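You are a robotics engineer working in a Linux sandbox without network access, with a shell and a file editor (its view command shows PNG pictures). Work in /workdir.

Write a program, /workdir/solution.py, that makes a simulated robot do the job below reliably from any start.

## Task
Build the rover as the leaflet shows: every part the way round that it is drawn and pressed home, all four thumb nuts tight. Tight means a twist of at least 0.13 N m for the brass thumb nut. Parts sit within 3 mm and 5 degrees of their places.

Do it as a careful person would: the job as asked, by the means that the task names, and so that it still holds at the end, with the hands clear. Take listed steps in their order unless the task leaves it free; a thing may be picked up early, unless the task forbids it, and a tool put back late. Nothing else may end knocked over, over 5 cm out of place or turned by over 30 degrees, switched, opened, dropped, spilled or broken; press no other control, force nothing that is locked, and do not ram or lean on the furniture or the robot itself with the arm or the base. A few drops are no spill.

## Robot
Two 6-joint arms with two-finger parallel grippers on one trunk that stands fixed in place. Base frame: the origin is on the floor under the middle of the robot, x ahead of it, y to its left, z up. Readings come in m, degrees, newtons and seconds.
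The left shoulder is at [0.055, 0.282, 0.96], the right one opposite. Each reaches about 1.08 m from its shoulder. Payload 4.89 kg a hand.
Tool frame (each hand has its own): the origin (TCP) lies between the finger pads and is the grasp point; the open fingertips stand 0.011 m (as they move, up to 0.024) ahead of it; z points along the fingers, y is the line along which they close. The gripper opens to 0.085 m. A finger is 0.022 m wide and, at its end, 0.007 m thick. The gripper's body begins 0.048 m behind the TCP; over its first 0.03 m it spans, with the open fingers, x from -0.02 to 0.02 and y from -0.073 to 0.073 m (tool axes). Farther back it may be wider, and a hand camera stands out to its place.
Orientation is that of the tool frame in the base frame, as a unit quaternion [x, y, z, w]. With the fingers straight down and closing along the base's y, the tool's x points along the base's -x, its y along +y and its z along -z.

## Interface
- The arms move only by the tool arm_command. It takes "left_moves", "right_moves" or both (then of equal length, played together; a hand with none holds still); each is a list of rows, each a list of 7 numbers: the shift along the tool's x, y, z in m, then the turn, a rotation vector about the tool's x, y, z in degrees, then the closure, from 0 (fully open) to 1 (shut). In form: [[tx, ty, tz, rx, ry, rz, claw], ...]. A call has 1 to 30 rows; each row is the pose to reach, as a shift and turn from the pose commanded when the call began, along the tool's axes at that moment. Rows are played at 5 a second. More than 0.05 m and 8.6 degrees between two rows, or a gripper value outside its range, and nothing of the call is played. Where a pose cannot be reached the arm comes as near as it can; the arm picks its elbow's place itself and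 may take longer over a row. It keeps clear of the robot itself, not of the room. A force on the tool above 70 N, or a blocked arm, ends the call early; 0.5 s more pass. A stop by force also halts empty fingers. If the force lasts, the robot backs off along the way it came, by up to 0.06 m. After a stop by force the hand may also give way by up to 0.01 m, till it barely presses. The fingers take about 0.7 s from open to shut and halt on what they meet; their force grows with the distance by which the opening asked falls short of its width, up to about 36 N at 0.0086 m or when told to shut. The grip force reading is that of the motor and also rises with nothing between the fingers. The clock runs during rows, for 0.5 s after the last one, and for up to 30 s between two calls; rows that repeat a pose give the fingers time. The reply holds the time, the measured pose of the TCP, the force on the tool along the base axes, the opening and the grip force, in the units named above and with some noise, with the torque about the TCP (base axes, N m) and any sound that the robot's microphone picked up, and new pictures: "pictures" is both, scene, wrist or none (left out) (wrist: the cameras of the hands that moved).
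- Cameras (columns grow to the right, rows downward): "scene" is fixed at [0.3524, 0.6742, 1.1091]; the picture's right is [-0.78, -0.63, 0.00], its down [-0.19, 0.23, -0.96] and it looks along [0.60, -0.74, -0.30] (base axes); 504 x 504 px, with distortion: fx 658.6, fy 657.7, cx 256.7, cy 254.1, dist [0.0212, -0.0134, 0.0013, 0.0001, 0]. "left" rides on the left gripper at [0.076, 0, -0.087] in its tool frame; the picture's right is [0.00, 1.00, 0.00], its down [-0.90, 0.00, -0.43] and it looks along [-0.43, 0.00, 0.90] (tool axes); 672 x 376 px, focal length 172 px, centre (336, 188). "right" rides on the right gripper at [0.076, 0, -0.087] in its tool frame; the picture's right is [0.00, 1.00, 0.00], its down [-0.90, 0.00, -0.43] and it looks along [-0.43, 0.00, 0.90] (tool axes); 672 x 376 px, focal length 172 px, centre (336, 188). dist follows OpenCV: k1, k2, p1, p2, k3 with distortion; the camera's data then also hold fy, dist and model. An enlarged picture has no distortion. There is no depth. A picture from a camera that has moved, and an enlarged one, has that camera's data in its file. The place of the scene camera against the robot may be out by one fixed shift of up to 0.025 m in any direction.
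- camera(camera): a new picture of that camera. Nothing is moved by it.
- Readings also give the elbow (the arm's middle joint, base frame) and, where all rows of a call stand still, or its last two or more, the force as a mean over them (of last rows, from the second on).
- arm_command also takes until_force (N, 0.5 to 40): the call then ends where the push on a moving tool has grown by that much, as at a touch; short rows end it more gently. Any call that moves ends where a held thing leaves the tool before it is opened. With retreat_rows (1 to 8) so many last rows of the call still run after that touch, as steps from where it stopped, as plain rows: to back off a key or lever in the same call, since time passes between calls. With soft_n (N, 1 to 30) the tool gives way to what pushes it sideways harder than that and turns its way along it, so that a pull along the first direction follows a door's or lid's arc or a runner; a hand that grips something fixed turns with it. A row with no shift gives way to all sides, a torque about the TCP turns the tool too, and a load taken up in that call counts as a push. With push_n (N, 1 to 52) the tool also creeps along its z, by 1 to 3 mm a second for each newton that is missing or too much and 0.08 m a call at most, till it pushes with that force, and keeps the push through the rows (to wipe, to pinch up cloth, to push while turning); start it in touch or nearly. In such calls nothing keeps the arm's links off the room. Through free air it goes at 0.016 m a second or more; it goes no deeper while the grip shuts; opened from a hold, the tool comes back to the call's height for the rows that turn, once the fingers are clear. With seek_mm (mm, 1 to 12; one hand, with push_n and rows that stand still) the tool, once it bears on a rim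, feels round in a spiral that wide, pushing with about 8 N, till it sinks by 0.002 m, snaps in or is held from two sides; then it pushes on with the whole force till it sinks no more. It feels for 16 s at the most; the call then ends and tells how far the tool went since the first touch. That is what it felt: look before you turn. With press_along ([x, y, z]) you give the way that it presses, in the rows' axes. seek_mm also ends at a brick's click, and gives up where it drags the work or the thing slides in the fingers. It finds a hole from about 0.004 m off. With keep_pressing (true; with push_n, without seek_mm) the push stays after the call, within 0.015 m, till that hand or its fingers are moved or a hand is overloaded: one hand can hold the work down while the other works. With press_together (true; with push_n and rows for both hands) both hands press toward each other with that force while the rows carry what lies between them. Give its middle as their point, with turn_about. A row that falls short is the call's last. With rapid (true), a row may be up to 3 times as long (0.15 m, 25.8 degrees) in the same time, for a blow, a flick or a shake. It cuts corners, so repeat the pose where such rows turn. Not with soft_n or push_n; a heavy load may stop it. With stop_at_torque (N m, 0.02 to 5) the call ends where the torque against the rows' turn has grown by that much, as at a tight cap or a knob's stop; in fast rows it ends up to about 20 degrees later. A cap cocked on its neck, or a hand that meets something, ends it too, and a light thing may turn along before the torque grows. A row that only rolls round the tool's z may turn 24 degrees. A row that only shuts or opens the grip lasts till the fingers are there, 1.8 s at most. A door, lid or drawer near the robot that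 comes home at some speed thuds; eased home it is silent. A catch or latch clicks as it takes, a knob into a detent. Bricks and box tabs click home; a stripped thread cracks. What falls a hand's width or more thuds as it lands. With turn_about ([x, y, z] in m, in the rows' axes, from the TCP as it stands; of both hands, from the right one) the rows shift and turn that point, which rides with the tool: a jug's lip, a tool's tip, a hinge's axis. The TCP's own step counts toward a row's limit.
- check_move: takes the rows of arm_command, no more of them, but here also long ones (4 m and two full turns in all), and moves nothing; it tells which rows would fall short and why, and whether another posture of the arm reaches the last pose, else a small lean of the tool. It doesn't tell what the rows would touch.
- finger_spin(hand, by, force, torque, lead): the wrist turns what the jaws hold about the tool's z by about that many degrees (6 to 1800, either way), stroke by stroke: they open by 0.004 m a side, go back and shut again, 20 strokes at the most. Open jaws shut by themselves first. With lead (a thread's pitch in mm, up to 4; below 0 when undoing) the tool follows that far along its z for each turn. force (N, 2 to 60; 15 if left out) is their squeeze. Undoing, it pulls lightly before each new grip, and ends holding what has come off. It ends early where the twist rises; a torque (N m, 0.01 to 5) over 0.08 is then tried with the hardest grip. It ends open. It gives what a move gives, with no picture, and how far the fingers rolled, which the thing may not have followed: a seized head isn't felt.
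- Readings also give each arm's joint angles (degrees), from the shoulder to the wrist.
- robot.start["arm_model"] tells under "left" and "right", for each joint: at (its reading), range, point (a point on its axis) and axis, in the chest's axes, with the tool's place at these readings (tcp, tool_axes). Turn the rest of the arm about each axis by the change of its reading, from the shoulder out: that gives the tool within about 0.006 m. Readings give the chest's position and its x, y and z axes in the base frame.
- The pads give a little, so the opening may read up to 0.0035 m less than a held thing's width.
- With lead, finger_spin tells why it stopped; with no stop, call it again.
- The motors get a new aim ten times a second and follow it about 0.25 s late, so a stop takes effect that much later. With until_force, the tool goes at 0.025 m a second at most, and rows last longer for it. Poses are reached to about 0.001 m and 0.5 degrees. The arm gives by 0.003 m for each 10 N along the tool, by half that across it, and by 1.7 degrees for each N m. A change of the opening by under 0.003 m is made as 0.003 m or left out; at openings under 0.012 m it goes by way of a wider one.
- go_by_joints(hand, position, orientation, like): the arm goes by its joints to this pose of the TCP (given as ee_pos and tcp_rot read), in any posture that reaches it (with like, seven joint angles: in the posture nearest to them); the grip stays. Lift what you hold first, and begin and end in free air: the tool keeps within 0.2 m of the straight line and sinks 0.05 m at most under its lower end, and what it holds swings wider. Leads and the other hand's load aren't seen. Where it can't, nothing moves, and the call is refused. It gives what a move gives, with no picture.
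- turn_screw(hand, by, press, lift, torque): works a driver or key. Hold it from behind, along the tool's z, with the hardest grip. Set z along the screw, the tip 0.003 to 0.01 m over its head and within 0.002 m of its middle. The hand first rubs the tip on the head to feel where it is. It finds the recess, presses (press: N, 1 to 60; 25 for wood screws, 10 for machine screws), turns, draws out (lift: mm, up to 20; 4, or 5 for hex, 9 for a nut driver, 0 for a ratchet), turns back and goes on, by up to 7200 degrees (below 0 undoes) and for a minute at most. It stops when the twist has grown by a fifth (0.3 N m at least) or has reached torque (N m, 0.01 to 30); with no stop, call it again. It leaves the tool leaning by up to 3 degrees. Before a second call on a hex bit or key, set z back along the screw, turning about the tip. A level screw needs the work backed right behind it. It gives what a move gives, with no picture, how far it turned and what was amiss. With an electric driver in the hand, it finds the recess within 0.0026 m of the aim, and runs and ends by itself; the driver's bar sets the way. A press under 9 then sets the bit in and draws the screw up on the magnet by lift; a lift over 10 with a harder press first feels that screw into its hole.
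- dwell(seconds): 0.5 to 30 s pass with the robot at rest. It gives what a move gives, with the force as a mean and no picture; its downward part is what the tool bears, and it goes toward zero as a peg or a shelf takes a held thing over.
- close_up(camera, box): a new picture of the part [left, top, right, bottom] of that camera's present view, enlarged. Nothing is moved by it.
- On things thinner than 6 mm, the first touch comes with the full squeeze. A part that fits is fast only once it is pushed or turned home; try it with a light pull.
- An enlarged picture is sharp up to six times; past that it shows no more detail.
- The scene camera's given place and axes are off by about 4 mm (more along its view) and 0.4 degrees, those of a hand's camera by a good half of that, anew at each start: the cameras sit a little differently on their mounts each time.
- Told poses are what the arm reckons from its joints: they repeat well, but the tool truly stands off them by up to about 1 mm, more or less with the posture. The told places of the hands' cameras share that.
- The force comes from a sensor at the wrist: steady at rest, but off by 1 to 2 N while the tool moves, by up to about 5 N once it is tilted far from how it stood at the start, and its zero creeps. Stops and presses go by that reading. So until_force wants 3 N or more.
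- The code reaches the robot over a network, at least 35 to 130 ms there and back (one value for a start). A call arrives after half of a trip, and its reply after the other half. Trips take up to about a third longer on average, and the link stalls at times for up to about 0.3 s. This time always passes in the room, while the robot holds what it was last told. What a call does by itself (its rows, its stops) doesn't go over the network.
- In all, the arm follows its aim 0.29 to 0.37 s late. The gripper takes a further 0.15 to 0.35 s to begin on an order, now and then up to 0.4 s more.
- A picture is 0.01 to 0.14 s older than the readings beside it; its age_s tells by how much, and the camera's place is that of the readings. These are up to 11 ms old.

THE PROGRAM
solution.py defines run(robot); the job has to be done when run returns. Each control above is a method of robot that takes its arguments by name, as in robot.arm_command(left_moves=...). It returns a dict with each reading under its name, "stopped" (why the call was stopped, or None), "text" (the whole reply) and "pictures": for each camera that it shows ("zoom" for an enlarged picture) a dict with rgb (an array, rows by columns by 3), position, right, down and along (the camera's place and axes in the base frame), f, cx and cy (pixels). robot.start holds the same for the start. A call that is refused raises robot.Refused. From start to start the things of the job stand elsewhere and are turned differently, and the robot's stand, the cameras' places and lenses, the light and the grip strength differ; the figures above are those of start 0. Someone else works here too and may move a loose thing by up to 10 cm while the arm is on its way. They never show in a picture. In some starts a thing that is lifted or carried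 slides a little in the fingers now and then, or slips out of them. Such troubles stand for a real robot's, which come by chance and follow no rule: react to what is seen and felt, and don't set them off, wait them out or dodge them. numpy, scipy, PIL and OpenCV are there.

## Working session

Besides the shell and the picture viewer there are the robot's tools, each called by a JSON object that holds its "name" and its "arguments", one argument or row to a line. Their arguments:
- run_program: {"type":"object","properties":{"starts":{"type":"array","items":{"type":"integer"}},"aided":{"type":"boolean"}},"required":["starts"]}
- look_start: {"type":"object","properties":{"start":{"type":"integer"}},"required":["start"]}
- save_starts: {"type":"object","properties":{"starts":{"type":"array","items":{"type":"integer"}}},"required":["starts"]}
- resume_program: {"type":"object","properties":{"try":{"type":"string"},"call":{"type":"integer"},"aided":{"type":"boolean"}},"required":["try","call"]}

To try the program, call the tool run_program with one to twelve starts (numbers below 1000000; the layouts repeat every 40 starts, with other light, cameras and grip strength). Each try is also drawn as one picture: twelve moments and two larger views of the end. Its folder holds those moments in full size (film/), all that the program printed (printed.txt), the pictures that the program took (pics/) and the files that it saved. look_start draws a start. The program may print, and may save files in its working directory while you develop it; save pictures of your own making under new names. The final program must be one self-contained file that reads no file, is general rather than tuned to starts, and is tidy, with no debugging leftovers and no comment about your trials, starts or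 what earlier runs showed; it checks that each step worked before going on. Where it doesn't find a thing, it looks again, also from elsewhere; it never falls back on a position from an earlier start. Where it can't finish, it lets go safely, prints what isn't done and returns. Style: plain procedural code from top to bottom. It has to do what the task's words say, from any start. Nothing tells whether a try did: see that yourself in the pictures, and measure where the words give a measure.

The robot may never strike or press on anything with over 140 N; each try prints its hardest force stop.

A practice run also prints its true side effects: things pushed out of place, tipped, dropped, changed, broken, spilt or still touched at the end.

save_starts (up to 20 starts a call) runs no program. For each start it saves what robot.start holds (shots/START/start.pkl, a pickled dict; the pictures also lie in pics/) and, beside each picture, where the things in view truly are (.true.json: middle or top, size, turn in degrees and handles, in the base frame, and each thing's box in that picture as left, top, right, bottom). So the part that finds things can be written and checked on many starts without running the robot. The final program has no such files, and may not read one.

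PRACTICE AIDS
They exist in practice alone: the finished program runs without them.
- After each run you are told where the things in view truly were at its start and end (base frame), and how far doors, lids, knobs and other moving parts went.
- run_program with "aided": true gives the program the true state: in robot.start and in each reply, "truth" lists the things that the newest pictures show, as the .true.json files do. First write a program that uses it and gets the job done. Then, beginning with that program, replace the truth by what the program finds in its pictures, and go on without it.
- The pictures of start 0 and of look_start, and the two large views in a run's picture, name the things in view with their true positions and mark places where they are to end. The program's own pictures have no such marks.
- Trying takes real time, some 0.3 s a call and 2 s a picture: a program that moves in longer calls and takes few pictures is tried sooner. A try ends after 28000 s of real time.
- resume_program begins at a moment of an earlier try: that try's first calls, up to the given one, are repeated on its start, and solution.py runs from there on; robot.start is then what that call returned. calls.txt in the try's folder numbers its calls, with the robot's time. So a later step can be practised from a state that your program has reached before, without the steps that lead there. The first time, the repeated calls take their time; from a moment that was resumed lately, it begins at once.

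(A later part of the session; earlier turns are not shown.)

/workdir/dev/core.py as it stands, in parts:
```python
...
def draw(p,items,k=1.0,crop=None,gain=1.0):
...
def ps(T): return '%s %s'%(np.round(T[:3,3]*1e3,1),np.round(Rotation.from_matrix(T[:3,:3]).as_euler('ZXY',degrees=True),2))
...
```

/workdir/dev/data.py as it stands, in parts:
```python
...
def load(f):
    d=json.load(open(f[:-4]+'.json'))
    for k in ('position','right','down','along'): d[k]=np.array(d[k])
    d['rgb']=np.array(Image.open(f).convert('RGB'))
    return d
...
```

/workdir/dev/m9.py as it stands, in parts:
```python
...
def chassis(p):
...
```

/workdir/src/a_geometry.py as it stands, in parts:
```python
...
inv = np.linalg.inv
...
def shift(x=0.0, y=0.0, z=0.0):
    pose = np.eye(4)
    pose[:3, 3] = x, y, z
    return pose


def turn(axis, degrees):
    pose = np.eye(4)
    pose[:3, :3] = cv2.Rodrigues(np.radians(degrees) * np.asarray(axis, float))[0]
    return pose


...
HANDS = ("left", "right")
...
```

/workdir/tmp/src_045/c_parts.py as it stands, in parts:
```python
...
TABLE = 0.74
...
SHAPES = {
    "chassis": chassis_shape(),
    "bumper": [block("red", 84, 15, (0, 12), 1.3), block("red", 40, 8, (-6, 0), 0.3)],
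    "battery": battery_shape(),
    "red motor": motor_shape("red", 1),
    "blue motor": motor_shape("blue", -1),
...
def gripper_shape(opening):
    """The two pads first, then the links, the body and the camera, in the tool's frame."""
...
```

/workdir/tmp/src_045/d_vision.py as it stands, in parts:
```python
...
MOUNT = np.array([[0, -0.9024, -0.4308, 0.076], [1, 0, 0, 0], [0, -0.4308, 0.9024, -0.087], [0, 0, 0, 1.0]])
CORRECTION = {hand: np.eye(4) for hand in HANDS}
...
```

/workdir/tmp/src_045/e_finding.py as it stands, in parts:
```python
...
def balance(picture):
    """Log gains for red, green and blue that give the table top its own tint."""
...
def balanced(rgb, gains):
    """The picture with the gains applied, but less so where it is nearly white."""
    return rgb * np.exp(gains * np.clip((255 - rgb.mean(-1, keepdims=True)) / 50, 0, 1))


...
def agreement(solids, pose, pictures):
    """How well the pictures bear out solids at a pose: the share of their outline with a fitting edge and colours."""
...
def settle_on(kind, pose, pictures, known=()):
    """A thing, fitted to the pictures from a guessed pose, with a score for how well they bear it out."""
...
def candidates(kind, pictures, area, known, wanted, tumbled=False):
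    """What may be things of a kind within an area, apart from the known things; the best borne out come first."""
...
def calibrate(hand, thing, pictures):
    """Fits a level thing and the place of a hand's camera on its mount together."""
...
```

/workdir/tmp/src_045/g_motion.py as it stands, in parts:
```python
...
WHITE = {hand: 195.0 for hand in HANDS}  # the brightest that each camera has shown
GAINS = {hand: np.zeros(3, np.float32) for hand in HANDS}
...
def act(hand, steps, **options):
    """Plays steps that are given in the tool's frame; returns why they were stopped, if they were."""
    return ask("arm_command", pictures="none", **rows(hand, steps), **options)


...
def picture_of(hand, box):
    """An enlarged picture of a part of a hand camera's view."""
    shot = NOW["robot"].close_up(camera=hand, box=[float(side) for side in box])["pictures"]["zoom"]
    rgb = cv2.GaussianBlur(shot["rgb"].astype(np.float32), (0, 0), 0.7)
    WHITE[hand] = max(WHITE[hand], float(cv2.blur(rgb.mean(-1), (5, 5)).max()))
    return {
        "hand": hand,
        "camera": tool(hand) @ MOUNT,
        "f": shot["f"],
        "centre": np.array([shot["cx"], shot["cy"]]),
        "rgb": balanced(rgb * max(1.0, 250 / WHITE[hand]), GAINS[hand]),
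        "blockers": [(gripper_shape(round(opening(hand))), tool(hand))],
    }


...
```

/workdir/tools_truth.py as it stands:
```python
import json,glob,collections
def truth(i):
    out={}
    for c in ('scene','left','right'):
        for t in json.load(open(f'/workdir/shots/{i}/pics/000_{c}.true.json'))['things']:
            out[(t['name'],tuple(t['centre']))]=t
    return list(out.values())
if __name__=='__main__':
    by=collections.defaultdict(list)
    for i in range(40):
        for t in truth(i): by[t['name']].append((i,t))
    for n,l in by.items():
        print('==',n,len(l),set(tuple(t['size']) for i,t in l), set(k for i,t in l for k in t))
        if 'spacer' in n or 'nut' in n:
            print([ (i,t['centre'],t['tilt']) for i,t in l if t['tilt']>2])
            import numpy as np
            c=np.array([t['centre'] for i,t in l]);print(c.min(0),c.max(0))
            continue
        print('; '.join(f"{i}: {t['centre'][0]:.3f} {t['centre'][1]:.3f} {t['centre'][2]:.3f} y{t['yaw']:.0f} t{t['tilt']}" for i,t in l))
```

View /workdir/runs/045_start91/film.png

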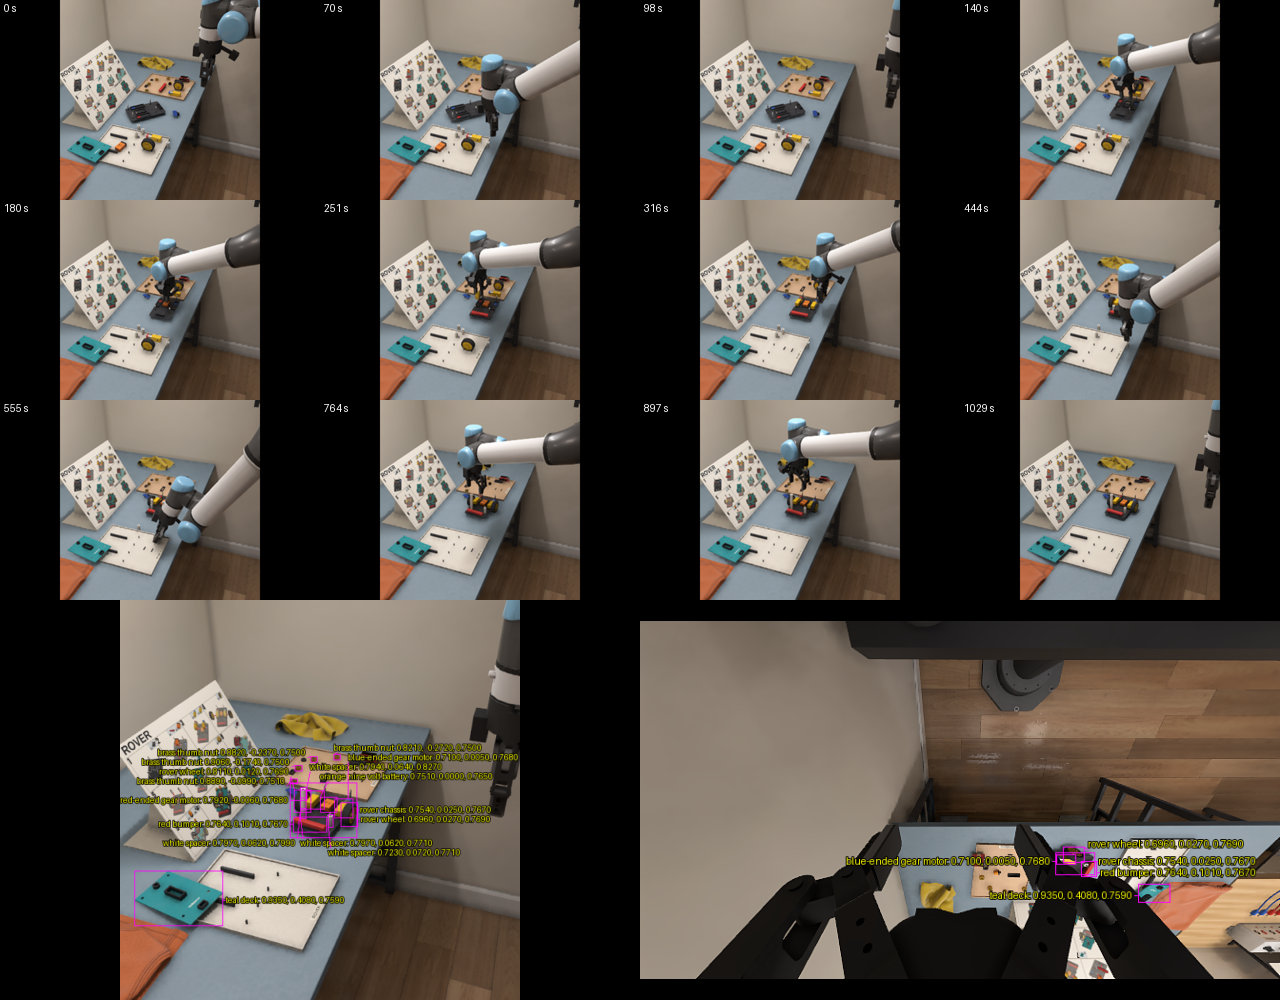

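View /workdir/runs/045_start93/film.png

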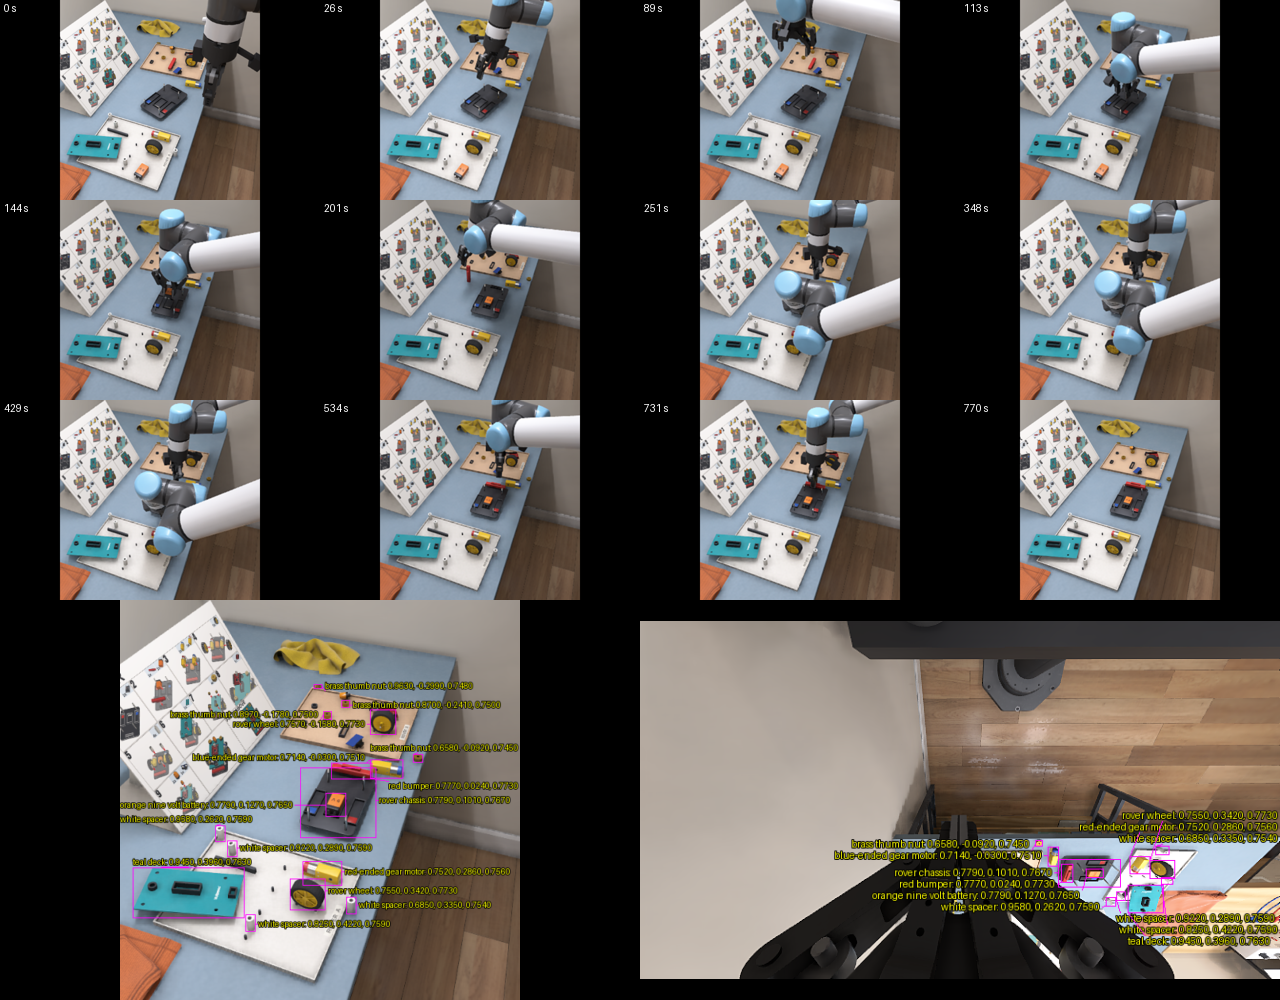

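```bash
cd /workdir && cat runs/045_start91/pics/002_zoom.json; echo; python - <<'EOF'
import json,glob,numpy as np
for r in ('91',):
    calls=[l.split() for l in open(f'runs/045_start{r}/calls.txt')]
    fs=sorted(glob.glob(f'runs/045_start{r}/pics/*_zoom.json'))
    for f in fs:
        n=int(f.split('/')[-1][:3])
        if 235<n<420:
            j=json.load(open(f))
            print(n,calls[n-1][1],np.round(j['position'],3),round(j['f']) if 'f' in j else j.keys(), end=' | ')
EOF
```

```text
{"position": [0.604, 0.1999, 1.1837], "right": [-0.0008, 1.0, 0.001], "down": [0.763, -0.0, 0.6464], "along": [0.6464, 0.0013, -0.763], "f": 257.1, "cx": 336.0, "cy": 281.6, "age_s": 0.048}
237 370.3 [0.59  0.024 0.867] 389 | 241 382.0 [0.688 0.101 0.917] 524 | 247 390.4 [0.689 0.101 0.923] 539 | 248 390.4 [0.689 0.101 0.923] 1004 | 251 397.8 [ 0.656 -0.21   0.954] 656 | 253 400.2 [ 0.731 -0.084  0.954] 656 | 255 402.9 [ 0.732 -0.101  0.91 ] 680 | 261 411.9 [0.749 0.026 0.935] 678 | 262 413.6 [0.749 0.026 0.935] 553 | 264 415.2 [0.75  0.026 0.871] 678 | 265 415.7 [0.75  0.026 0.871] 371 | 267 417.9 [0.734 0.026 0.871] 392 | 271 418.1 [ 0.799 -0.051  0.918] 525 | 277 420.0 [ 0.798 -0.051  0.923] 539 | 278 420.0 [ 0.798 -0.051  0.923] 1003 | 281 420.2 [0.683 0.265 0.939] 931 | 283 420.4 [0.788 0.16  0.938] 928 | 286 421.8 [0.7   0.205 0.903] 1029 | 291 422.1 [0.714 0.109 0.927] 1029 | 292 422.1 [0.714 0.109 0.927] 544 | 298 437.0 [0.715 0.11  0.924] 533 | 299 437.1 [0.715 0.11  0.924] 1029 | 301 439.6 [0.795 0.172 1.069] 601 | 302 443.9 [0.795 0.172 1.069] 601 | 303 443.9 [0.795 0.172 1.069] 601 | 304 446.3 [0.795 0.172 1.069] 601 | 305 447.6 [ 0.797 -0.327  1.069] 601 | 306 449.0 [ 0.797 -0.327  1.069] 601 | 307 453.1 [ 0.796 -0.327  1.069] 601 | 308 453.1 [ 0.796 -0.327  1.069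] 601 | 311 456.7 [0.796 0.321 1.069] 601 | 312 457.9 [0.796 0.321 1.069] 601 | 313 459.4 [0.796 0.321 1.069] 601 | 314 460.9 [0.796 0.321 1.069] 601 | 315 460.9 [ 0.796 -0.178  1.07 ] 601 | 316 461.5 [ 0.796 -0.179  1.07 ] 601 | 317 463.7 [ 0.796 -0.179  1.07 ] 601 | 318 463.7 [ 0.796 -0.179  1.07 ] 601 | 320 463.8 [0.794 0.472 1.069] 601 | 321 463.9 [0.794 0.472 1.069] 601 | 322 463.9 [0.795 0.472 1.069] 601 | 323 464.0 [0.795 0.472 1.069] 601 | 324 464.1 [ 0.792 -0.027  1.07 ] 601 | 325 464.1 [ 0.792 -0.027  1.07 ] 601 | 326 465.5 [ 0.792 -0.027  1.07 ] 601 | 327 465.6 [ 0.792 -0.027  1.07 ] 601 | 330 465.8 [0.771 0.131 0.985] 450 | 332 465.9 [0.644 0.005 0.984] 449 | 334 466.0 [0.564 0.238 0.935] 924 | 336 467.6 [0.638 0.366 0.936] 928 | 339 467.8 [0.561 0.279 0.9  ] 1030 | 344 475.7 [0.708 0.092 0.929] 1029 | 345 475.8 [0.708 0.092 0.929] 550 | 351 487.3 [0.707 0.093 0.953] 619 | 352 487.3 [0.707 0.093 0.953] 1029 | 354 489.4 [0.796 0.17  1.07 ] 601 | 355 492.0 [0.796 0.17  1.07 ] 601 | 356 492.0 [0.796 0.17  1.07 ] 601 | 357 495.8 [0.796 0.17  1.07 ] 601 | 358 495.9 [ 0.796 -0.327  1.07 ] 601 | 359 498.3 [ 0.796 -0.327  1.07 ] 601 | 360 499.8 [ 0.796 -0.328  1.07 ] 601 | 361 501.1 [ 0.796 -0.328  1.07 ] 601 | 363 504.7 [0.794 0.321 1.07 ] 601 | 364 505.1 [0.794 0.322 1.07 ] 601 | 365 506.6 [0.794 0.321 1.07 ] 601 | 366 507.9 [0.794 0.321 1.07 ] 601 | 367 525.0 [ 0.797 -0.178  1.07 ] 601 | 368 526.0 [ 0.797 -0.178  1.07 ] 601 | 369 526.0 [ 0.797 -0.178  1.07 ] 601 | 370 526.4 [ 0.797 -0.178  1.07 ] 601 | 373 547.0 [0.795 0.471 1.07 ] 601 | 374 547.0 [0.795 0.471 1.07 ] 601 | 375 547.3 [0.795 0.471 1.07 ] 601 | 376 552.5 [0.795 0.471 1.07 ] 601 | 377 555.4 [ 0.792 -0.029  1.07 ] 601 | 378 557.3 [ 0.792 -0.028  1.07 ] 601 | 379 558.8 [ 0.792 -0.028  1.07 ] 601 | 380 561.6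 [ 0.792 -0.028  1.07 ] 601 | 382 561.7 [ 0.943 -0.168  0.96 ] 1029 | 384 561.8 [0.86  0.029 0.959] 1030 | 387 562.0 [0.655 0.083 0.985] 451 | 389 563.4 [0.832 0.084 0.984] 450 | 391 563.5 [0.829 0.345 0.942] 926 | 393 563.6 [0.7   0.27  0.943] 928 | 396 563.8 [0.71  0.274 0.896] 1029 | 401 565.4 [0.728 0.125 0.929] 1030 | 402 565.5 [0.728 0.125 0.929] 547 | 408 578.3 [0.727 0.126 0.921] 1030 | 409 578.3 [0.727 0.126 0.921] 527 | 413 581.9 [0.71  0.149 0.884] 1030 | 414 584.5 [0.71  0.149 0.884] 487 | 
```

```bash
cd /workdir && cat > dev/mont.py <<'EOF'
import sys,cv2,numpy as np
run=sys.argv[1]; ns=[int(a) for a in sys.argv[2:]]
ims=[]
for n in ns:
    im=cv2.imread(f'/workdir/runs/{run}/pics/{n:03d}_zoom.png')
    im=cv2.resize(im,(504,282),interpolation=cv2.INTER_AREA) if len(ns)>6 else im
    cv2.putText(im,str(n),(5,22),0,0.7,(0,255,255),2); ims.append(im)
c=3 if len(ns)>6 else 2
while len(ims)%c: ims.append(ims[0]*0)
cv2.imwrite('/workdir/tmp/a.png',np.vstack([np.hstack(ims[i:i+c]) for i in range(0,len(ims),c)]))
EOF
python dev/mont.py 045_start91 291 292 298 299 330 332 344 345 351 352 387 389
```

```text
(no output)
```

View /workdir/tmp/a.png

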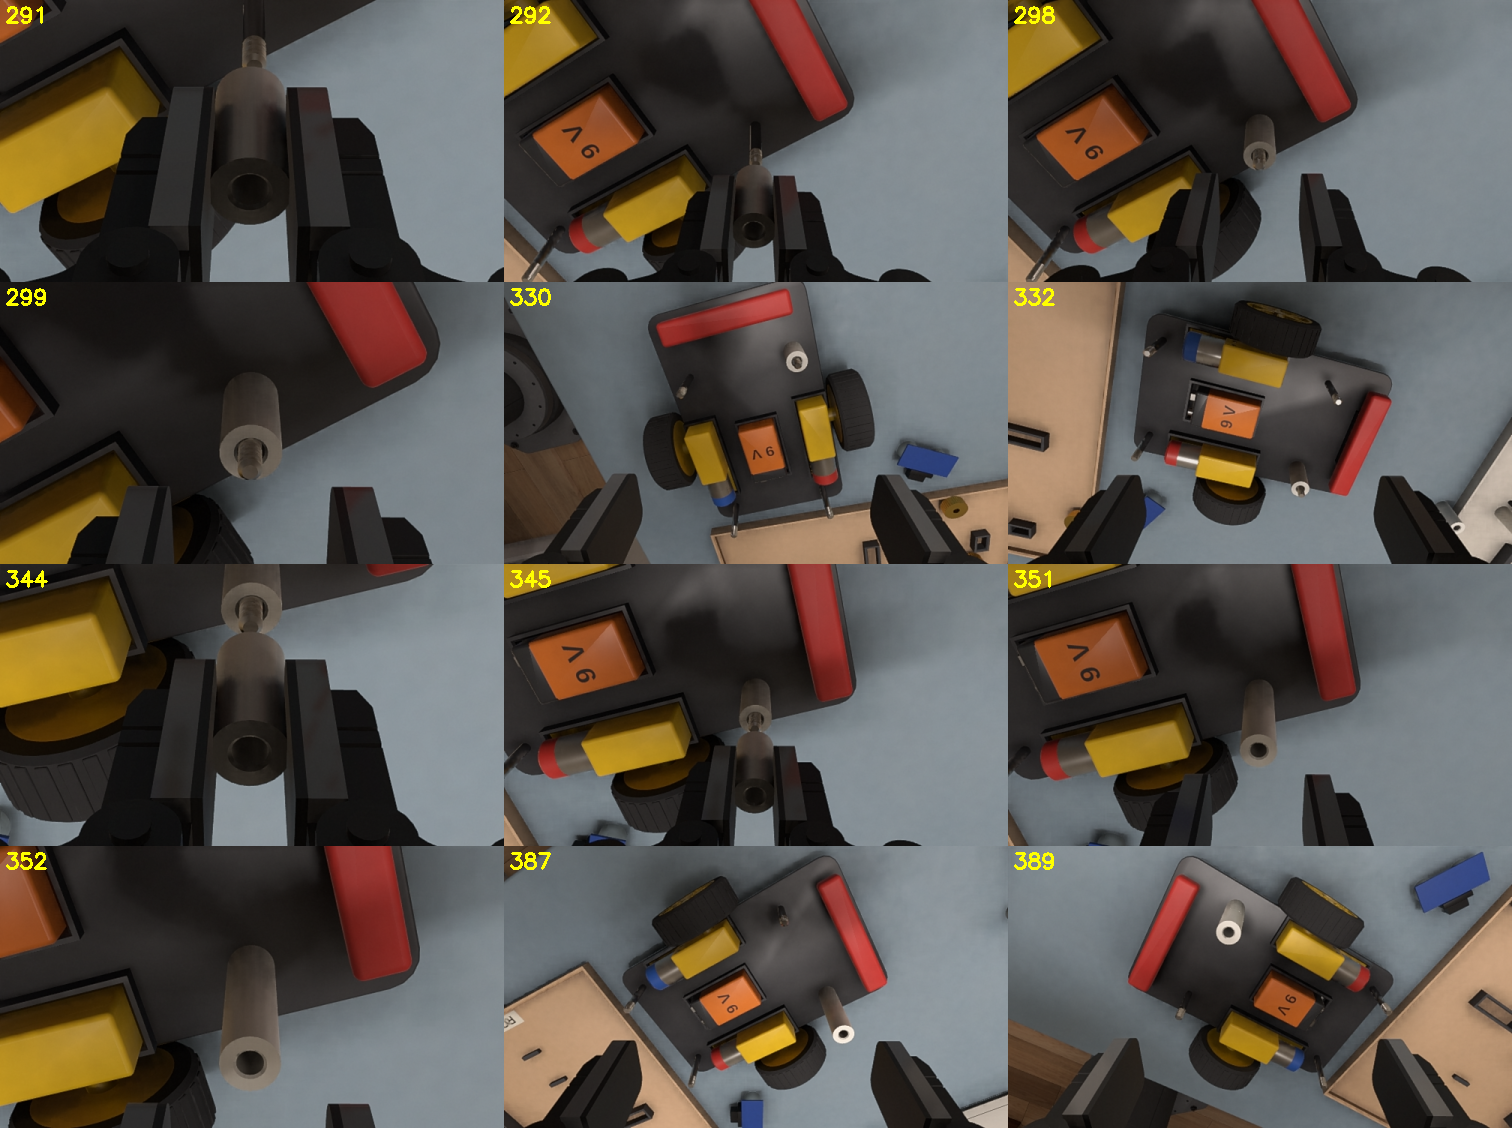

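```bash
cd /workdir && cat > dev/lst.py <<'EOF'
import json,glob,numpy as np,sys
r=sys.argv[1]; a,b=int(sys.argv[2]),int(sys.argv[3])
for f in sorted(glob.glob(f'/workdir/runs/{r}/pics/*_zoom.json'),key=lambda f:int(f.split('/')[-1].split('_')[0])):
    n=int(f.split('/')[-1].split('_')[0])
    if a<=n<=b:
        j=json.load(open(f))
        if round(j['f'])!=601 and round(j['f'])!=602: print(n,np.round(j['position'],3),round(j['f']), end=' | ')
EOF
python dev/lst.py 045_start93 60 330; grep -n "" runs/045_start93/calls.txt | awk '{print $1,$2,$4}' | sed -n 100,260p | tr '\n' ';' | sed 's/arm_command/a/g; s/close_up/c/g; s/[0-9]*://g'
```

```text
96 [0.822 0.206 0.974] 332 | 98 [0.705 0.088 0.973] 330 | 102 [0.823 0.197 0.904] 262 | 108 [0.775 0.188 0.893] 260 | 114 [0.723 0.511 0.936] 718 | 116 [0.723 0.362 0.935] 715 | 118 [0.749 0.364 0.896] 810 | 125 [0.774 0.051 0.919] 818 | 126 [0.774 0.051 0.919] 560 | 128 [0.776 0.05  0.885] 817 | 129 [0.776 0.05  0.885] 464 | 137 [0.775 0.05  0.914] 547 | 142 [0.776 0.049 0.922] 572 | 143 [0.776 0.05  0.922] 1030 | 147 [ 0.765 -0.178  0.942] 553 | 149 [ 0.84  -0.049  0.942] 551 | 152 [ 0.839 -0.183  0.923] 591 | 158 [ 0.903 -0.126  0.855] 593 | 165 [0.799 0.059 0.94 ] 552 | 167 [ 0.871 -0.069  0.966] 550 | 169 [0.912 0.057 0.961] 637 | 207 [0.802 0.202 0.989] 450 | 209 [0.676 0.075 0.99 ] 450 | 210 [0.676 0.075 0.99 ] 750 | 216 [ 0.71  -0.015  0.916] 530 | 255 [0.827 0.507 0.939] 931 | 257 [0.753 0.377 0.94 ] 929 | 260 [0.61  0.289 0.932] 926 | 262 [0.684 0.419 0.932] 927 | 264 [0.786 0.111 0.932] 552 | 266 [0.682 0.006 0.931] 550 | 298 [0.803 0.2   0.99 ] 451 | 300 [0.676 0.074 0.989] 450 | 301 [0.677 0.075 0.989] 751 | 306 [ 0.71  -0.013  0.917] 533 | 100 131.0 c;101 133.7 a;102 133.8 c;103 136.1 a;104 137.7 a;105 139.0 a;106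 143.7 a;107 143.8 c;108 144.3 c;109 146.3 a;110 146.4 c;111 147.0 c;112 149.1 a;113 151.4 a;114 153.0 a;115 154.4 a;116 156.0 a;117 157.7 a;118 157.7 c;119 160.2 a;120 162.9 a;121 164.5 a;122 164.5 c;123 164.9 c;124 167.5 a;125 170.0 a;126 170.1 c;127 172.7 a;128 172.8 c;129 179.1 a;130 179.2 c;131 181.6 a;132 183.1 a;133 184.4 a;134 189.2 a;135 189.2 c;136 192.1 a;137 194.0 a;138 195.5 a;139 198.2 a;140 201.4 a;141 201.4 c;142 204.0 a;143 204.1 c;144 207.4 a;145 207.5 c;146 209.9 a;147 211.2 a;148 212.5 a;149 216.0 a;150 217.5 dwell;151 220.0 a;152 220.3 c;153 220.4 c;154 220.5 c;155 220.6 c;156 220.7 c;157 220.8 c;158 220.9 c;159 221.0 c;160 223.3 a;161 223.4 c;162 223.5 c;163 223.6 c;164 223.7 c;165 224.0 c;166 224.1 c;167 224.2 c;168 224.3 c;169 226.0 a;170 226.1 c;171 226.2 c;172 226.3 c;173 226.4 c;174 226.5 c;175 226.6 c;176 226.7 c;177 226.8 c;178 235.4 a;179 238.0 a;180 238.1 c;181 240.6 a;182 240.7 c;183 241.1 c;184 243.8 a;185 245.5 a;186 247.4 a;187 251.2 a;188 251.3 c;189 253.7 a;190 256.4 a;191 259.1 a;192 261.8 a;193 264.6 a;194 265.6 a;195 267.1 a;196 269.9 a;197 272.4 a;198 272.4 c;199 272.5 c;200 272.6 c;201 272.7 c;202 272.8 c;203 272.9 c;204 273.0 c;205 273.1 c;206 274.6 a;207 274.8 c;208 274.9 c;209 275.0 c;210 275.1 c;211 275.2 c;212 275.3 c;213 275.4 c;214 275.5 c;215 277.8 a;216 277.9 c;217 278.0 c;218 278.1 c;219 278.2 c;220 278.3 c;221 278.4 c;222 278.5 c;223 278.6 c;224 289.1 a;225 289.2 c;226 291.8 a;227 291.9 c;228 295.2 a;229 295.3 c;230 297.9 a;231 298.1 c;232 301.2 a;233 301.3 c;234 303.9 a;235 304.0 c;236 312.1 a;237 312.2 c;238 312.3 c;239 312.4 c;240 312.5 c;241 312.6 c;242 312.8 c;243 312.9 c;244 313.0 c;245 314.4 a;246 314.5 c;247 314.6 c;248 314.8 c;249 314.9 c;250 315.0 c;251 315.1 c;252 315.2 c;253 315.3 c;254 316.7 a;255 316.8 c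;256 316.9 c;257 317.0 c;258 317.1 c;259 317.2 c;260 317.3 c;
```

```bash
cd /workdir && python dev/mont.py 045_start93 152 158 165 167 169 207 209 210 216 264 266 306; python dev/lst.py 045_start93 330 700
```

```text
346 [0.816 0.101 0.947] 550 | 349 [0.688 0.025 0.947] 551 | 352 [0.699 0.022 0.912] 578 | 357 [0.7   0.022 0.92 ] 584 | 358 [0.7   0.022 0.92 ] 543 | 360 [0.7   0.024 0.889] 585 | 361 [0.7   0.024 0.889] 454 | 366 [0.7   0.023 0.921] 547 | 372 [ 0.71  -0.015  0.916] 531 | 412 [0.798 0.107 0.952] 553 | 414 [0.693 0.003 0.951] 550 | 417 [0.699 0.022 0.912] 577 | 422 [0.702 0.024 0.922] 590 | 423 [0.702 0.024 0.922] 549 | 425 [0.7   0.024 0.89 ] 590 | 426 [0.7   0.024 0.89 ] 457 | 431 [0.7   0.023 0.924] 552 | 437 [ 0.71  -0.014  0.917] 534 | 476 [0.799 0.109 0.949] 550 | 479 [0.693 0.005 0.949] 550 | 482 [0.701 0.024 0.915] 587 | 487 [0.702 0.026 0.923] 592 | 488 [0.702 0.026 0.923] 549 | 490 [0.7   0.024 0.89 ] 593 | 491 [0.7   0.024 0.89 ] 459 | 495 [0.7   0.024 0.924] 552 | 502 [ 0.712 -0.015  0.916] 532 | 540 [0.685 0.42  0.932] 926 | 542 [0.61  0.291 0.932] 928 | 544 [0.691 0.028 0.949] 554 | 546 [0.82  0.102 0.948] 553 | 549 [0.702 0.031 0.912] 578 | 583 [0.687 0.42  0.935] 931 | 585 [0.614 0.29  0.935] 928 | 587 [0.679 0.075 0.99 ] 450 | 589 [0.805 0.201 0.99 ] 451 | 590 [0.805 0.201 0.99 ] 878 | 596 [ 0.711 -0.014  0.916] 532 | 635 [0.822 0.103 0.947] 555 | 637 [0.691 0.027 0.946] 551 | 640 [0.707 0.022 0.915] 574 | 645 [0.708 0.022 0.921] 574 | 646 [0.708 0.022 0.921] 537 | 648 [0.708 0.024 0.889] 575 | 649 [0.708 0.025 0.889] 447 | 654 [0.707 0.024 0.922] 541 | 660 [ 0.711 -0.014  0.916] 531 | 
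```

View /workdir/tmp/a.png

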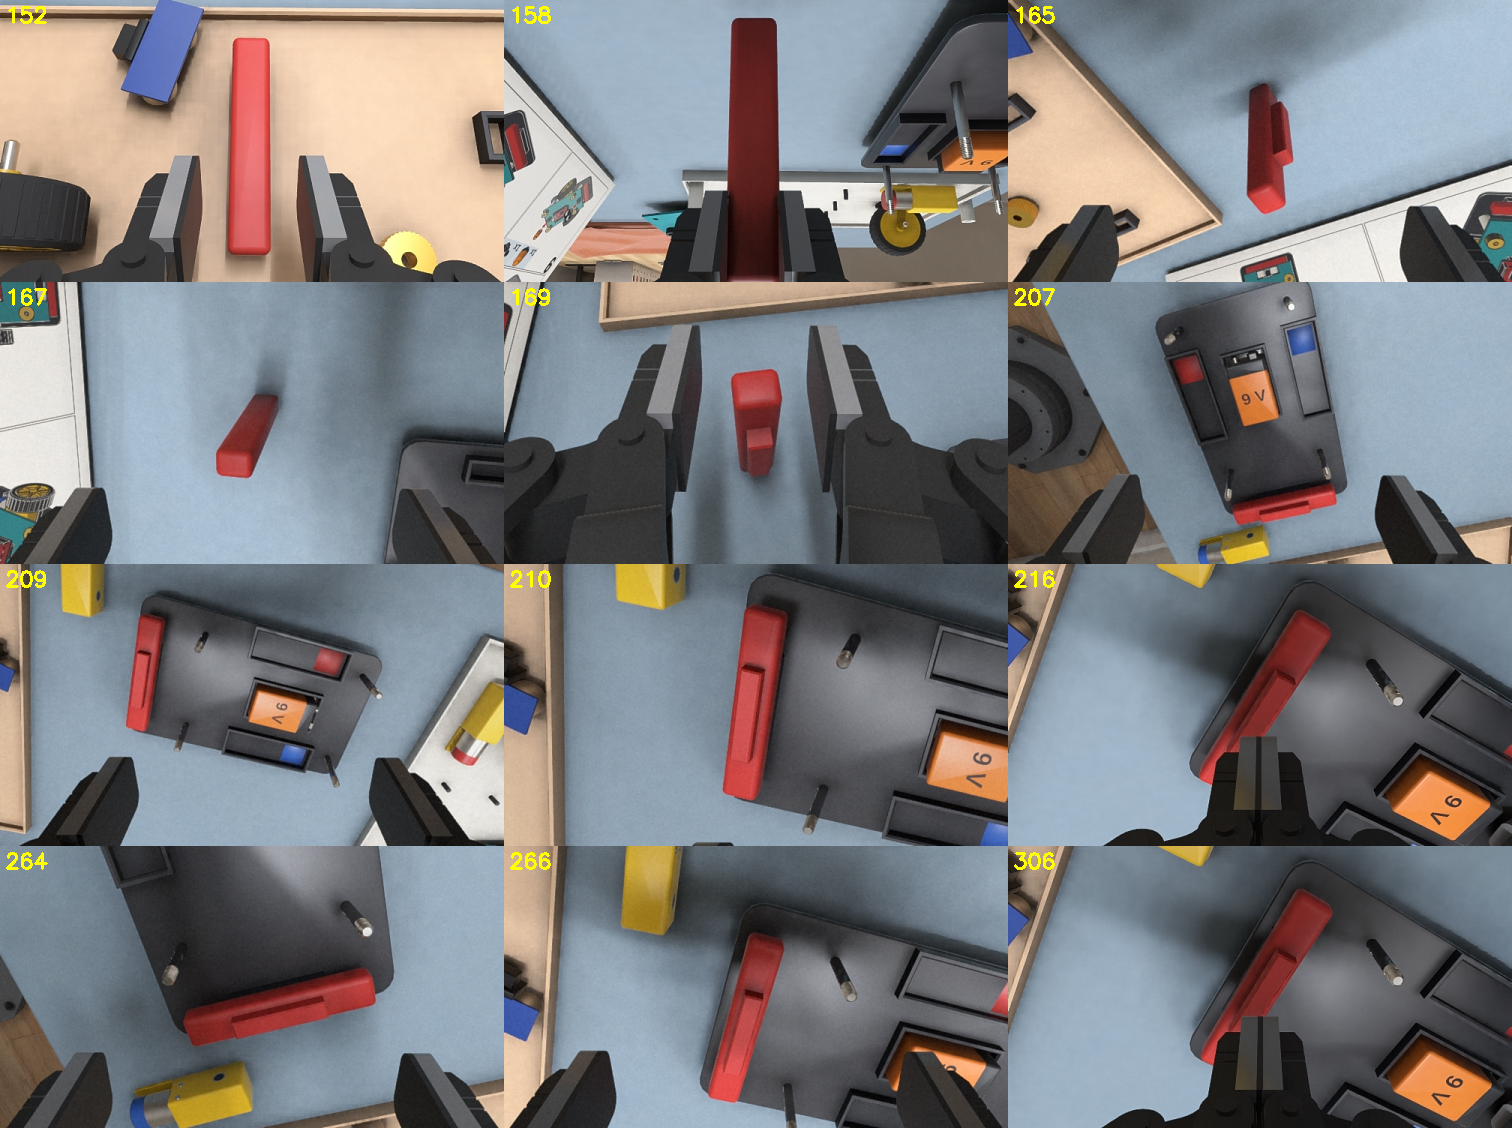

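```bash
cd /workdir && cat dev/kv.py; cat dev/t44.py | head -20; ls runs | tr '\n' ' '; python dev/lst.py 045_start93 0 60
```

```text
from core import *
def kept(run):
    out=[]
    with open(glob.glob(f'/workdir/runs/{run}*')[0]+'/keep.pkl' if not run.endswith('/') else f'/workdir/runs/{run}keep.pkl','rb') as f:
        while True:
            try: out.append(pickle.load(f))
            except EOFError: return out
def setup(k):
    CORRECTION.update(k['corr']); THINGS[:]=k['things']; HELD.update(k['held'])
    SHAPES['chassis']=chassis_shape()+[s for kk,t in k['built'] for s in moved(SHAPES[kk],t)]; corners_of.cache_clear()
    return [{**p,'rgb':cv2.imdecode(p['jpg'],1).astype(np.float32),'blockers':[(gripper_shape(p['open']),p['camera']@inv(MOUNT))]} for p in k['pictures']]
def show(ks,cols=3,scale=0.66,edges=True):
    ims=[]
    for k in ks:
        for p in setup(k):
            im=draw(p,[(SHAPES[k['kind']],k['pose'])] if edges and k['pose'] is not None else []).copy(); cv2.putText(im,'%s %s c%d'%(k['tag'],k['kind'],k['call']),(5,20),0,0.7,(255,0,255),2); ims.append(im)
    mont(ims,'/workdir/tmp/a.png',cols,scale)
if __name__=='__main__':
    K=kept(sys.argv[1]+'/'); a,b=int(sys.argv[2]),int(sys.argv[3]); tags=sys.argv[4].split(',') if len(sys.argv)>4 else None
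    show([k for k in K if a<=k['call']<=b and (not tags or k['tag'] in tags)])
from kv import *
ims=[]
for run in sorted(glob.glob('/workdir/runs/%s_*'%sys.argv[1])):
    K=kept(run.split('/')[-1]+'/')
    k=[k for k in K if k['tag']=='rover'][-1]
    p=setup(k)[0]
    im=np.clip(p['rgb']*1.15,0,255).astype(np.uint8).copy(); cv2.putText(im,run.split('/')[-1],(5,25),0,0.8,(255,0,255),2); ims.append(im)
mont(ims,'/workdir/tmp/a.png',3,0.66)
003_start3 004_start3 005_start0 005_start1 006_start0 006_start1 006_start2 006_start3 007_start10 007_start11 007_start12 007_start13 007_start14 007_start15 007_start4 007_start5 007_start6 007_start7 007_start8 007_start9 008_start16 008_start17 008_start18 008_start19 008_start20 008_start21 008_start22 008_start23 008_start24 008_start25 008_start26 008_start27 009_start28 009_start29 009_start30 009_start31 009_start32 009_start33 009_start34 009_start35 009_start36 009_start37 009_start38 009_start39 010_start34 011_start34 012_start34 013_start34 014_start34 015_start34 016_start34 017_start34 018_start34 019_start34 020_start34 021_start1 021_start34 022_start2 022_start34 022_start4 022_start6 023_start34 024_start34 025_start34 026_start34 027_start34 028_start34 029_start40 029_start47 029_start52 029_start55 030_start65 030_start67 030_start71 030_start73 031_start105 031_start107 031_start147 031_start80 032_start120 032_start54 032_start70 032_start75 033_start57 033_start58 033_start66 033_start72 034_start17 034_start25 034_start57 034_start65 035_start17 035_start57 035_start97 036_start57 037_start57 038_start57 039_start105 039_start25 039_start65 040_start160 040_start187 040_start41 040_start76 041_start43 041_start49 041_start51 041_start53 041_start59 041_start63 041_start64 041_start79 042_start0 043_start51 044_start42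 044_start44 044_start45 044_start46 044_start48 044_start50 044_start56 044_start60 044_start61 044_start62 044_start68 044_start69 045_start103 045_start110 045_start119 045_start74 045_start77 045_start78 045_start81 045_start83 045_start87 045_start91 045_start93 045_start99 2 [0.604 0.2   1.185] 257 | 3 [ 0.603 -0.2    1.185] 257 | 6 [0.703 0.111 0.97 ] 411 | 8 [0.846 0.192 0.971] 412 | 11 [0.845 0.028 0.971] 412 | 15 [0.698 0.019 0.949] 413 | 17 [0.739 0.175 0.975] 413 | 20 [0.853 0.059 0.98 ] 412 | 52 [0.823 0.202 0.974] 332 | 55 [0.705 0.083 0.974] 330 | 58 [0.775 0.049 0.904] 246 | 
```

```bash
cd /workdir/dev && cat core.py | head -40; cat > off.py <<'EOF'
from kv import *
import json
def load(run,n,hand,open_=85,gains=None):
    j=json.load(open(f'/workdir/runs/{run}/pics/{n:03d}_zoom.json'))
    rgb=cv2.GaussianBlur(cv2.imread(f'/workdir/runs/{run}/pics/{n:03d}_zoom.png')[...,::-1].astype(np.float32),(0,0),0.7)
    cam=np.eye(4); R=np.array([j['right'],j['down'],j['along']]).T; u,_,v=np.linalg.svd(R); cam[:3,:3]=u@v; cam[:3,3]=j['position']
    WHITE[hand]=max(WHITE[hand],float(cv2.blur(rgb.mean(-1),(5,5)).max()))
    return dict(hand=hand,camera=cam,f=j['f'],centre=np.array([j['cx'],j['cy']]),rgb=balanced(rgb*max(1,250/WHITE[hand]),GAINS[hand]),blockers=[(gripper_shape(open_),cam@inv(MOUNT))])
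def boot(run,left,right,chassis):
    for h,n in zip(HANDS,(2,3)):
        GAINS[h]+=balance(load(run,n,h))
    for h,ns in zip(HANDS,(left,right)):
        P=[load(run,n,h) for n in ns]
        c=max((settle_on('chassis',chassis@turn(Z,a),P[:1]) for a in (0,180)),key=lambda t:t['score'])
        calibrate(h,c,P); print(h,ps(CORRECTION[h]),ps(c['pose']),[round(agreement(SHAPES['chassis'],c['pose'],[p]),2) for p in P])
EOF
cat > t45.py <<'EOF'
from off import *
R='045_start93'
boot(R,(6,8,11),(15,17,20),shift(.797,.109,TABLE)@turn(Z,-21))
P=[load(R,n,'right') for n in (147,149)]
up=shift(.84,-.135,.752)@turn(Z,90)
flip=shift(0,0,.012)@turn(X,180)
for name,g in (('true',up),('flipped',up@flip)):
    t=settle_on('bumper',g,P); print(name,ps(t['pose']),t['score'])
for t in candidates('bumper',P,(np.array([.84,-.135,.756]),0.03),[],3): print('cand',ps(t['pose']),t['score'])
mont([draw(p,[(SHAPES['bumper'],t['pose'])]) for p in P]+[np.clip(p['rgb'],0,255).astype(np.uint8) for p in P],'/workdir/tmp/a.png',2,1)
EOF
python t45.py
```

```text
import sys,glob,pickle,time,json,os
os.environ.setdefault('OMP_NUM_THREADS','1');os.environ.setdefault('OPENBLAS_NUM_THREADS','1')
sys.path.insert(0,'/workdir'); sys.path.insert(0,'/workdir/dev')
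for _f in sorted(glob.glob('/workdir/src/*.py')): exec(compile(open(_f).read(),_f,'exec'))
cv2.setNumThreads(1)
from mont import mont
from data import load
from tools_truth import truth
np.set_printoptions(suppress=True,precision=2,linewidth=160)
def at(x,y,z,yaw=0,rx=0,ry=0): return shift(x,y,z)@turn(Z,yaw)@turn(X,rx)@turn(Y,ry)
def conv(p,hand=None,opening=85):
    T=np.eye(4); T[:3,0]=p['right'];T[:3,1]=p['down'];T[:3,2]=p['along'];T[:3,3]=p['position']
    u,s,vt=np.linalg.svd(T[:3,:3]); T[:3,:3]=u@vt
    op=int(round(p['opening']*1e3)) if 'opening' in p else opening
    return dict(camera=T,hand=hand or p['hand'],f=p['f'],centre=np.array([p['cx'],p['cy']]),rgb=cv2.GaussianBlur(p['rgb'].astype(np.float32),(0,0),0.7),blockers=[(gripper_shape(op),T@inv(MOUNT))])
def draw(p,items,k=1.0,crop=None,gain=1.0):
    sp=[edges_in(p,s,T,3/k)['spots'] for s,T in items]; im=np.clip(p['rgb']*gain,0,255).astype(np.uint8); lo=np.zeros(2)
    if crop is not None and len(sp[0]):
        lo=np.maximum(sp[0].min(0)-crop,0).astype(int); hi=(sp[0].max(0)+crop).astype(int); im=im[lo[1]:hi[1],lo[0]:hi[0]]
    im=cv2.resize(im,None,fx=k,fy=k,interpolation=cv2.INTER_CUBIC)
    for uv in sp:
      for u,v in ((uv-lo)*k).astype(int):
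        if 0<=v<im.shape[0] and 0<=u<im.shape[1]: im[v,u]=(0,255,0)
    return im
def ps(T): return '%s %s'%(np.round(T[:3,3]*1e3,1),np.round(Rotation.from_matrix(T[:3,:3]).as_euler('ZXY',degrees=True),2))
import warnings; warnings.filterwarnings('ignore',message='Gimbal')
def tiles(i):
    run=[r for r in sorted(glob.glob(f'/workdir/runs/*_start{i}')) if 6<=int(r.split('/')[-1][:3])<=9][0]
    ps=[load(f) for f in sorted(glob.glob(run+'/pics/*zoom.png'))]
    hands=['right','left']+[('right','left')[(k//4)%2] for k in range(24)]
    return [conv(p,h) for p,h in zip(ps,hands)]
def tposes(i):
    out=[]
    for t in truth(i):
        n=t['name']; c=np.array(t['centre']); y=t['yaw']
        for key,kind,dz in (('chassis','chassis',26.5),('battery','battery',8.5),('deck','deck',7),('red-ended','red motor',11),('blue-ended','blue motor',11),('spacer','spacer',0),('nut','nut',5.5),('bumper','bumper',3),('wheel','wheel',0)):
            if key in n: out.append((kind,at(*c,y+180)@shift(0,0,-dz*MM),t['tilt']))
    return out
def stations(i):
    f=f'/workdir/tmp/st{i}.pkl'Traceback (most recent call last):
  File "/workdir/dev/t45.py", line 1, in <module>
    from off import *
  File "/workdir/dev/off.py", line 1, in <module>
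    from kv import *
  File "/workdir/dev/kv.py", line 1, in <module>
    from core import *
  File "/workdir/dev/core.py", line 6, in <module>
    from mont import mont
  File "/workdir/dev/mont.py", line 2, in <module>
    run=sys.argv[1]; ns=[int(a) for a in sys.argv[2:]]
        ~~~~~~~~^^^
IndexError: list index out of range
```

```bash
cd /workdir/dev && mv mont.py pm.py && cat > mont.py <<'EOF'
import cv2,numpy as np
def mont(ims,path,cols=3,scale=1.0):
    ims=[cv2.resize(np.ascontiguousarray(np.clip(i,0,255).astype(np.uint8)),None,fx=scale,fy=scale,interpolation=cv2.INTER_AREA) for i in ims]
    h,w=max(i.shape[0] for i in ims),max(i.shape[1] for i in ims)
    out=np.zeros((h*((len(ims)+cols-1)//cols),w*cols,3),np.uint8)
    for k,i in enumerate(ims): out[k//cols*h:k//cols*h+i.shape[0],k%cols*w:k%cols*w+i.shape[1]]=i
    cv2.imwrite(path,out[...,::-1])
EOF
sed -i 's/^def load(/def lp(/; s/load(run,n,h)/lp(run,n,h)/g' off.py && sed -i 's/load(R/lp(R/' t45.py && python t45.py
```

```text
left [ 0.2 -0.1 -1.6] [-0.05 -0.03 -0.13] [797.6 109.3 740. ] [158.86   0.    -0.  ] [np.float64(0.55), np.float64(0.57), np.float64(0.53)]
right [0.6 0.3 0.3] [-0.15 -0.11 -0.03] [796.4 108.3 740. ] [159.27   0.    -0.  ] [np.float64(0.5), np.float64(0.54), np.float64(0.52)]
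true [ 840.  -136.   752.1] [90.22 -4.83 -0.15] 0.701852046607006
flipped [ 839.1 -136.2  764.6] [ -89.74    1.94 -179.49] 0.6735843554323165
cand [ 839.5 -136.1  752.5] [90.24 -1.64 -0.4 ] 0.7595203365617348
```

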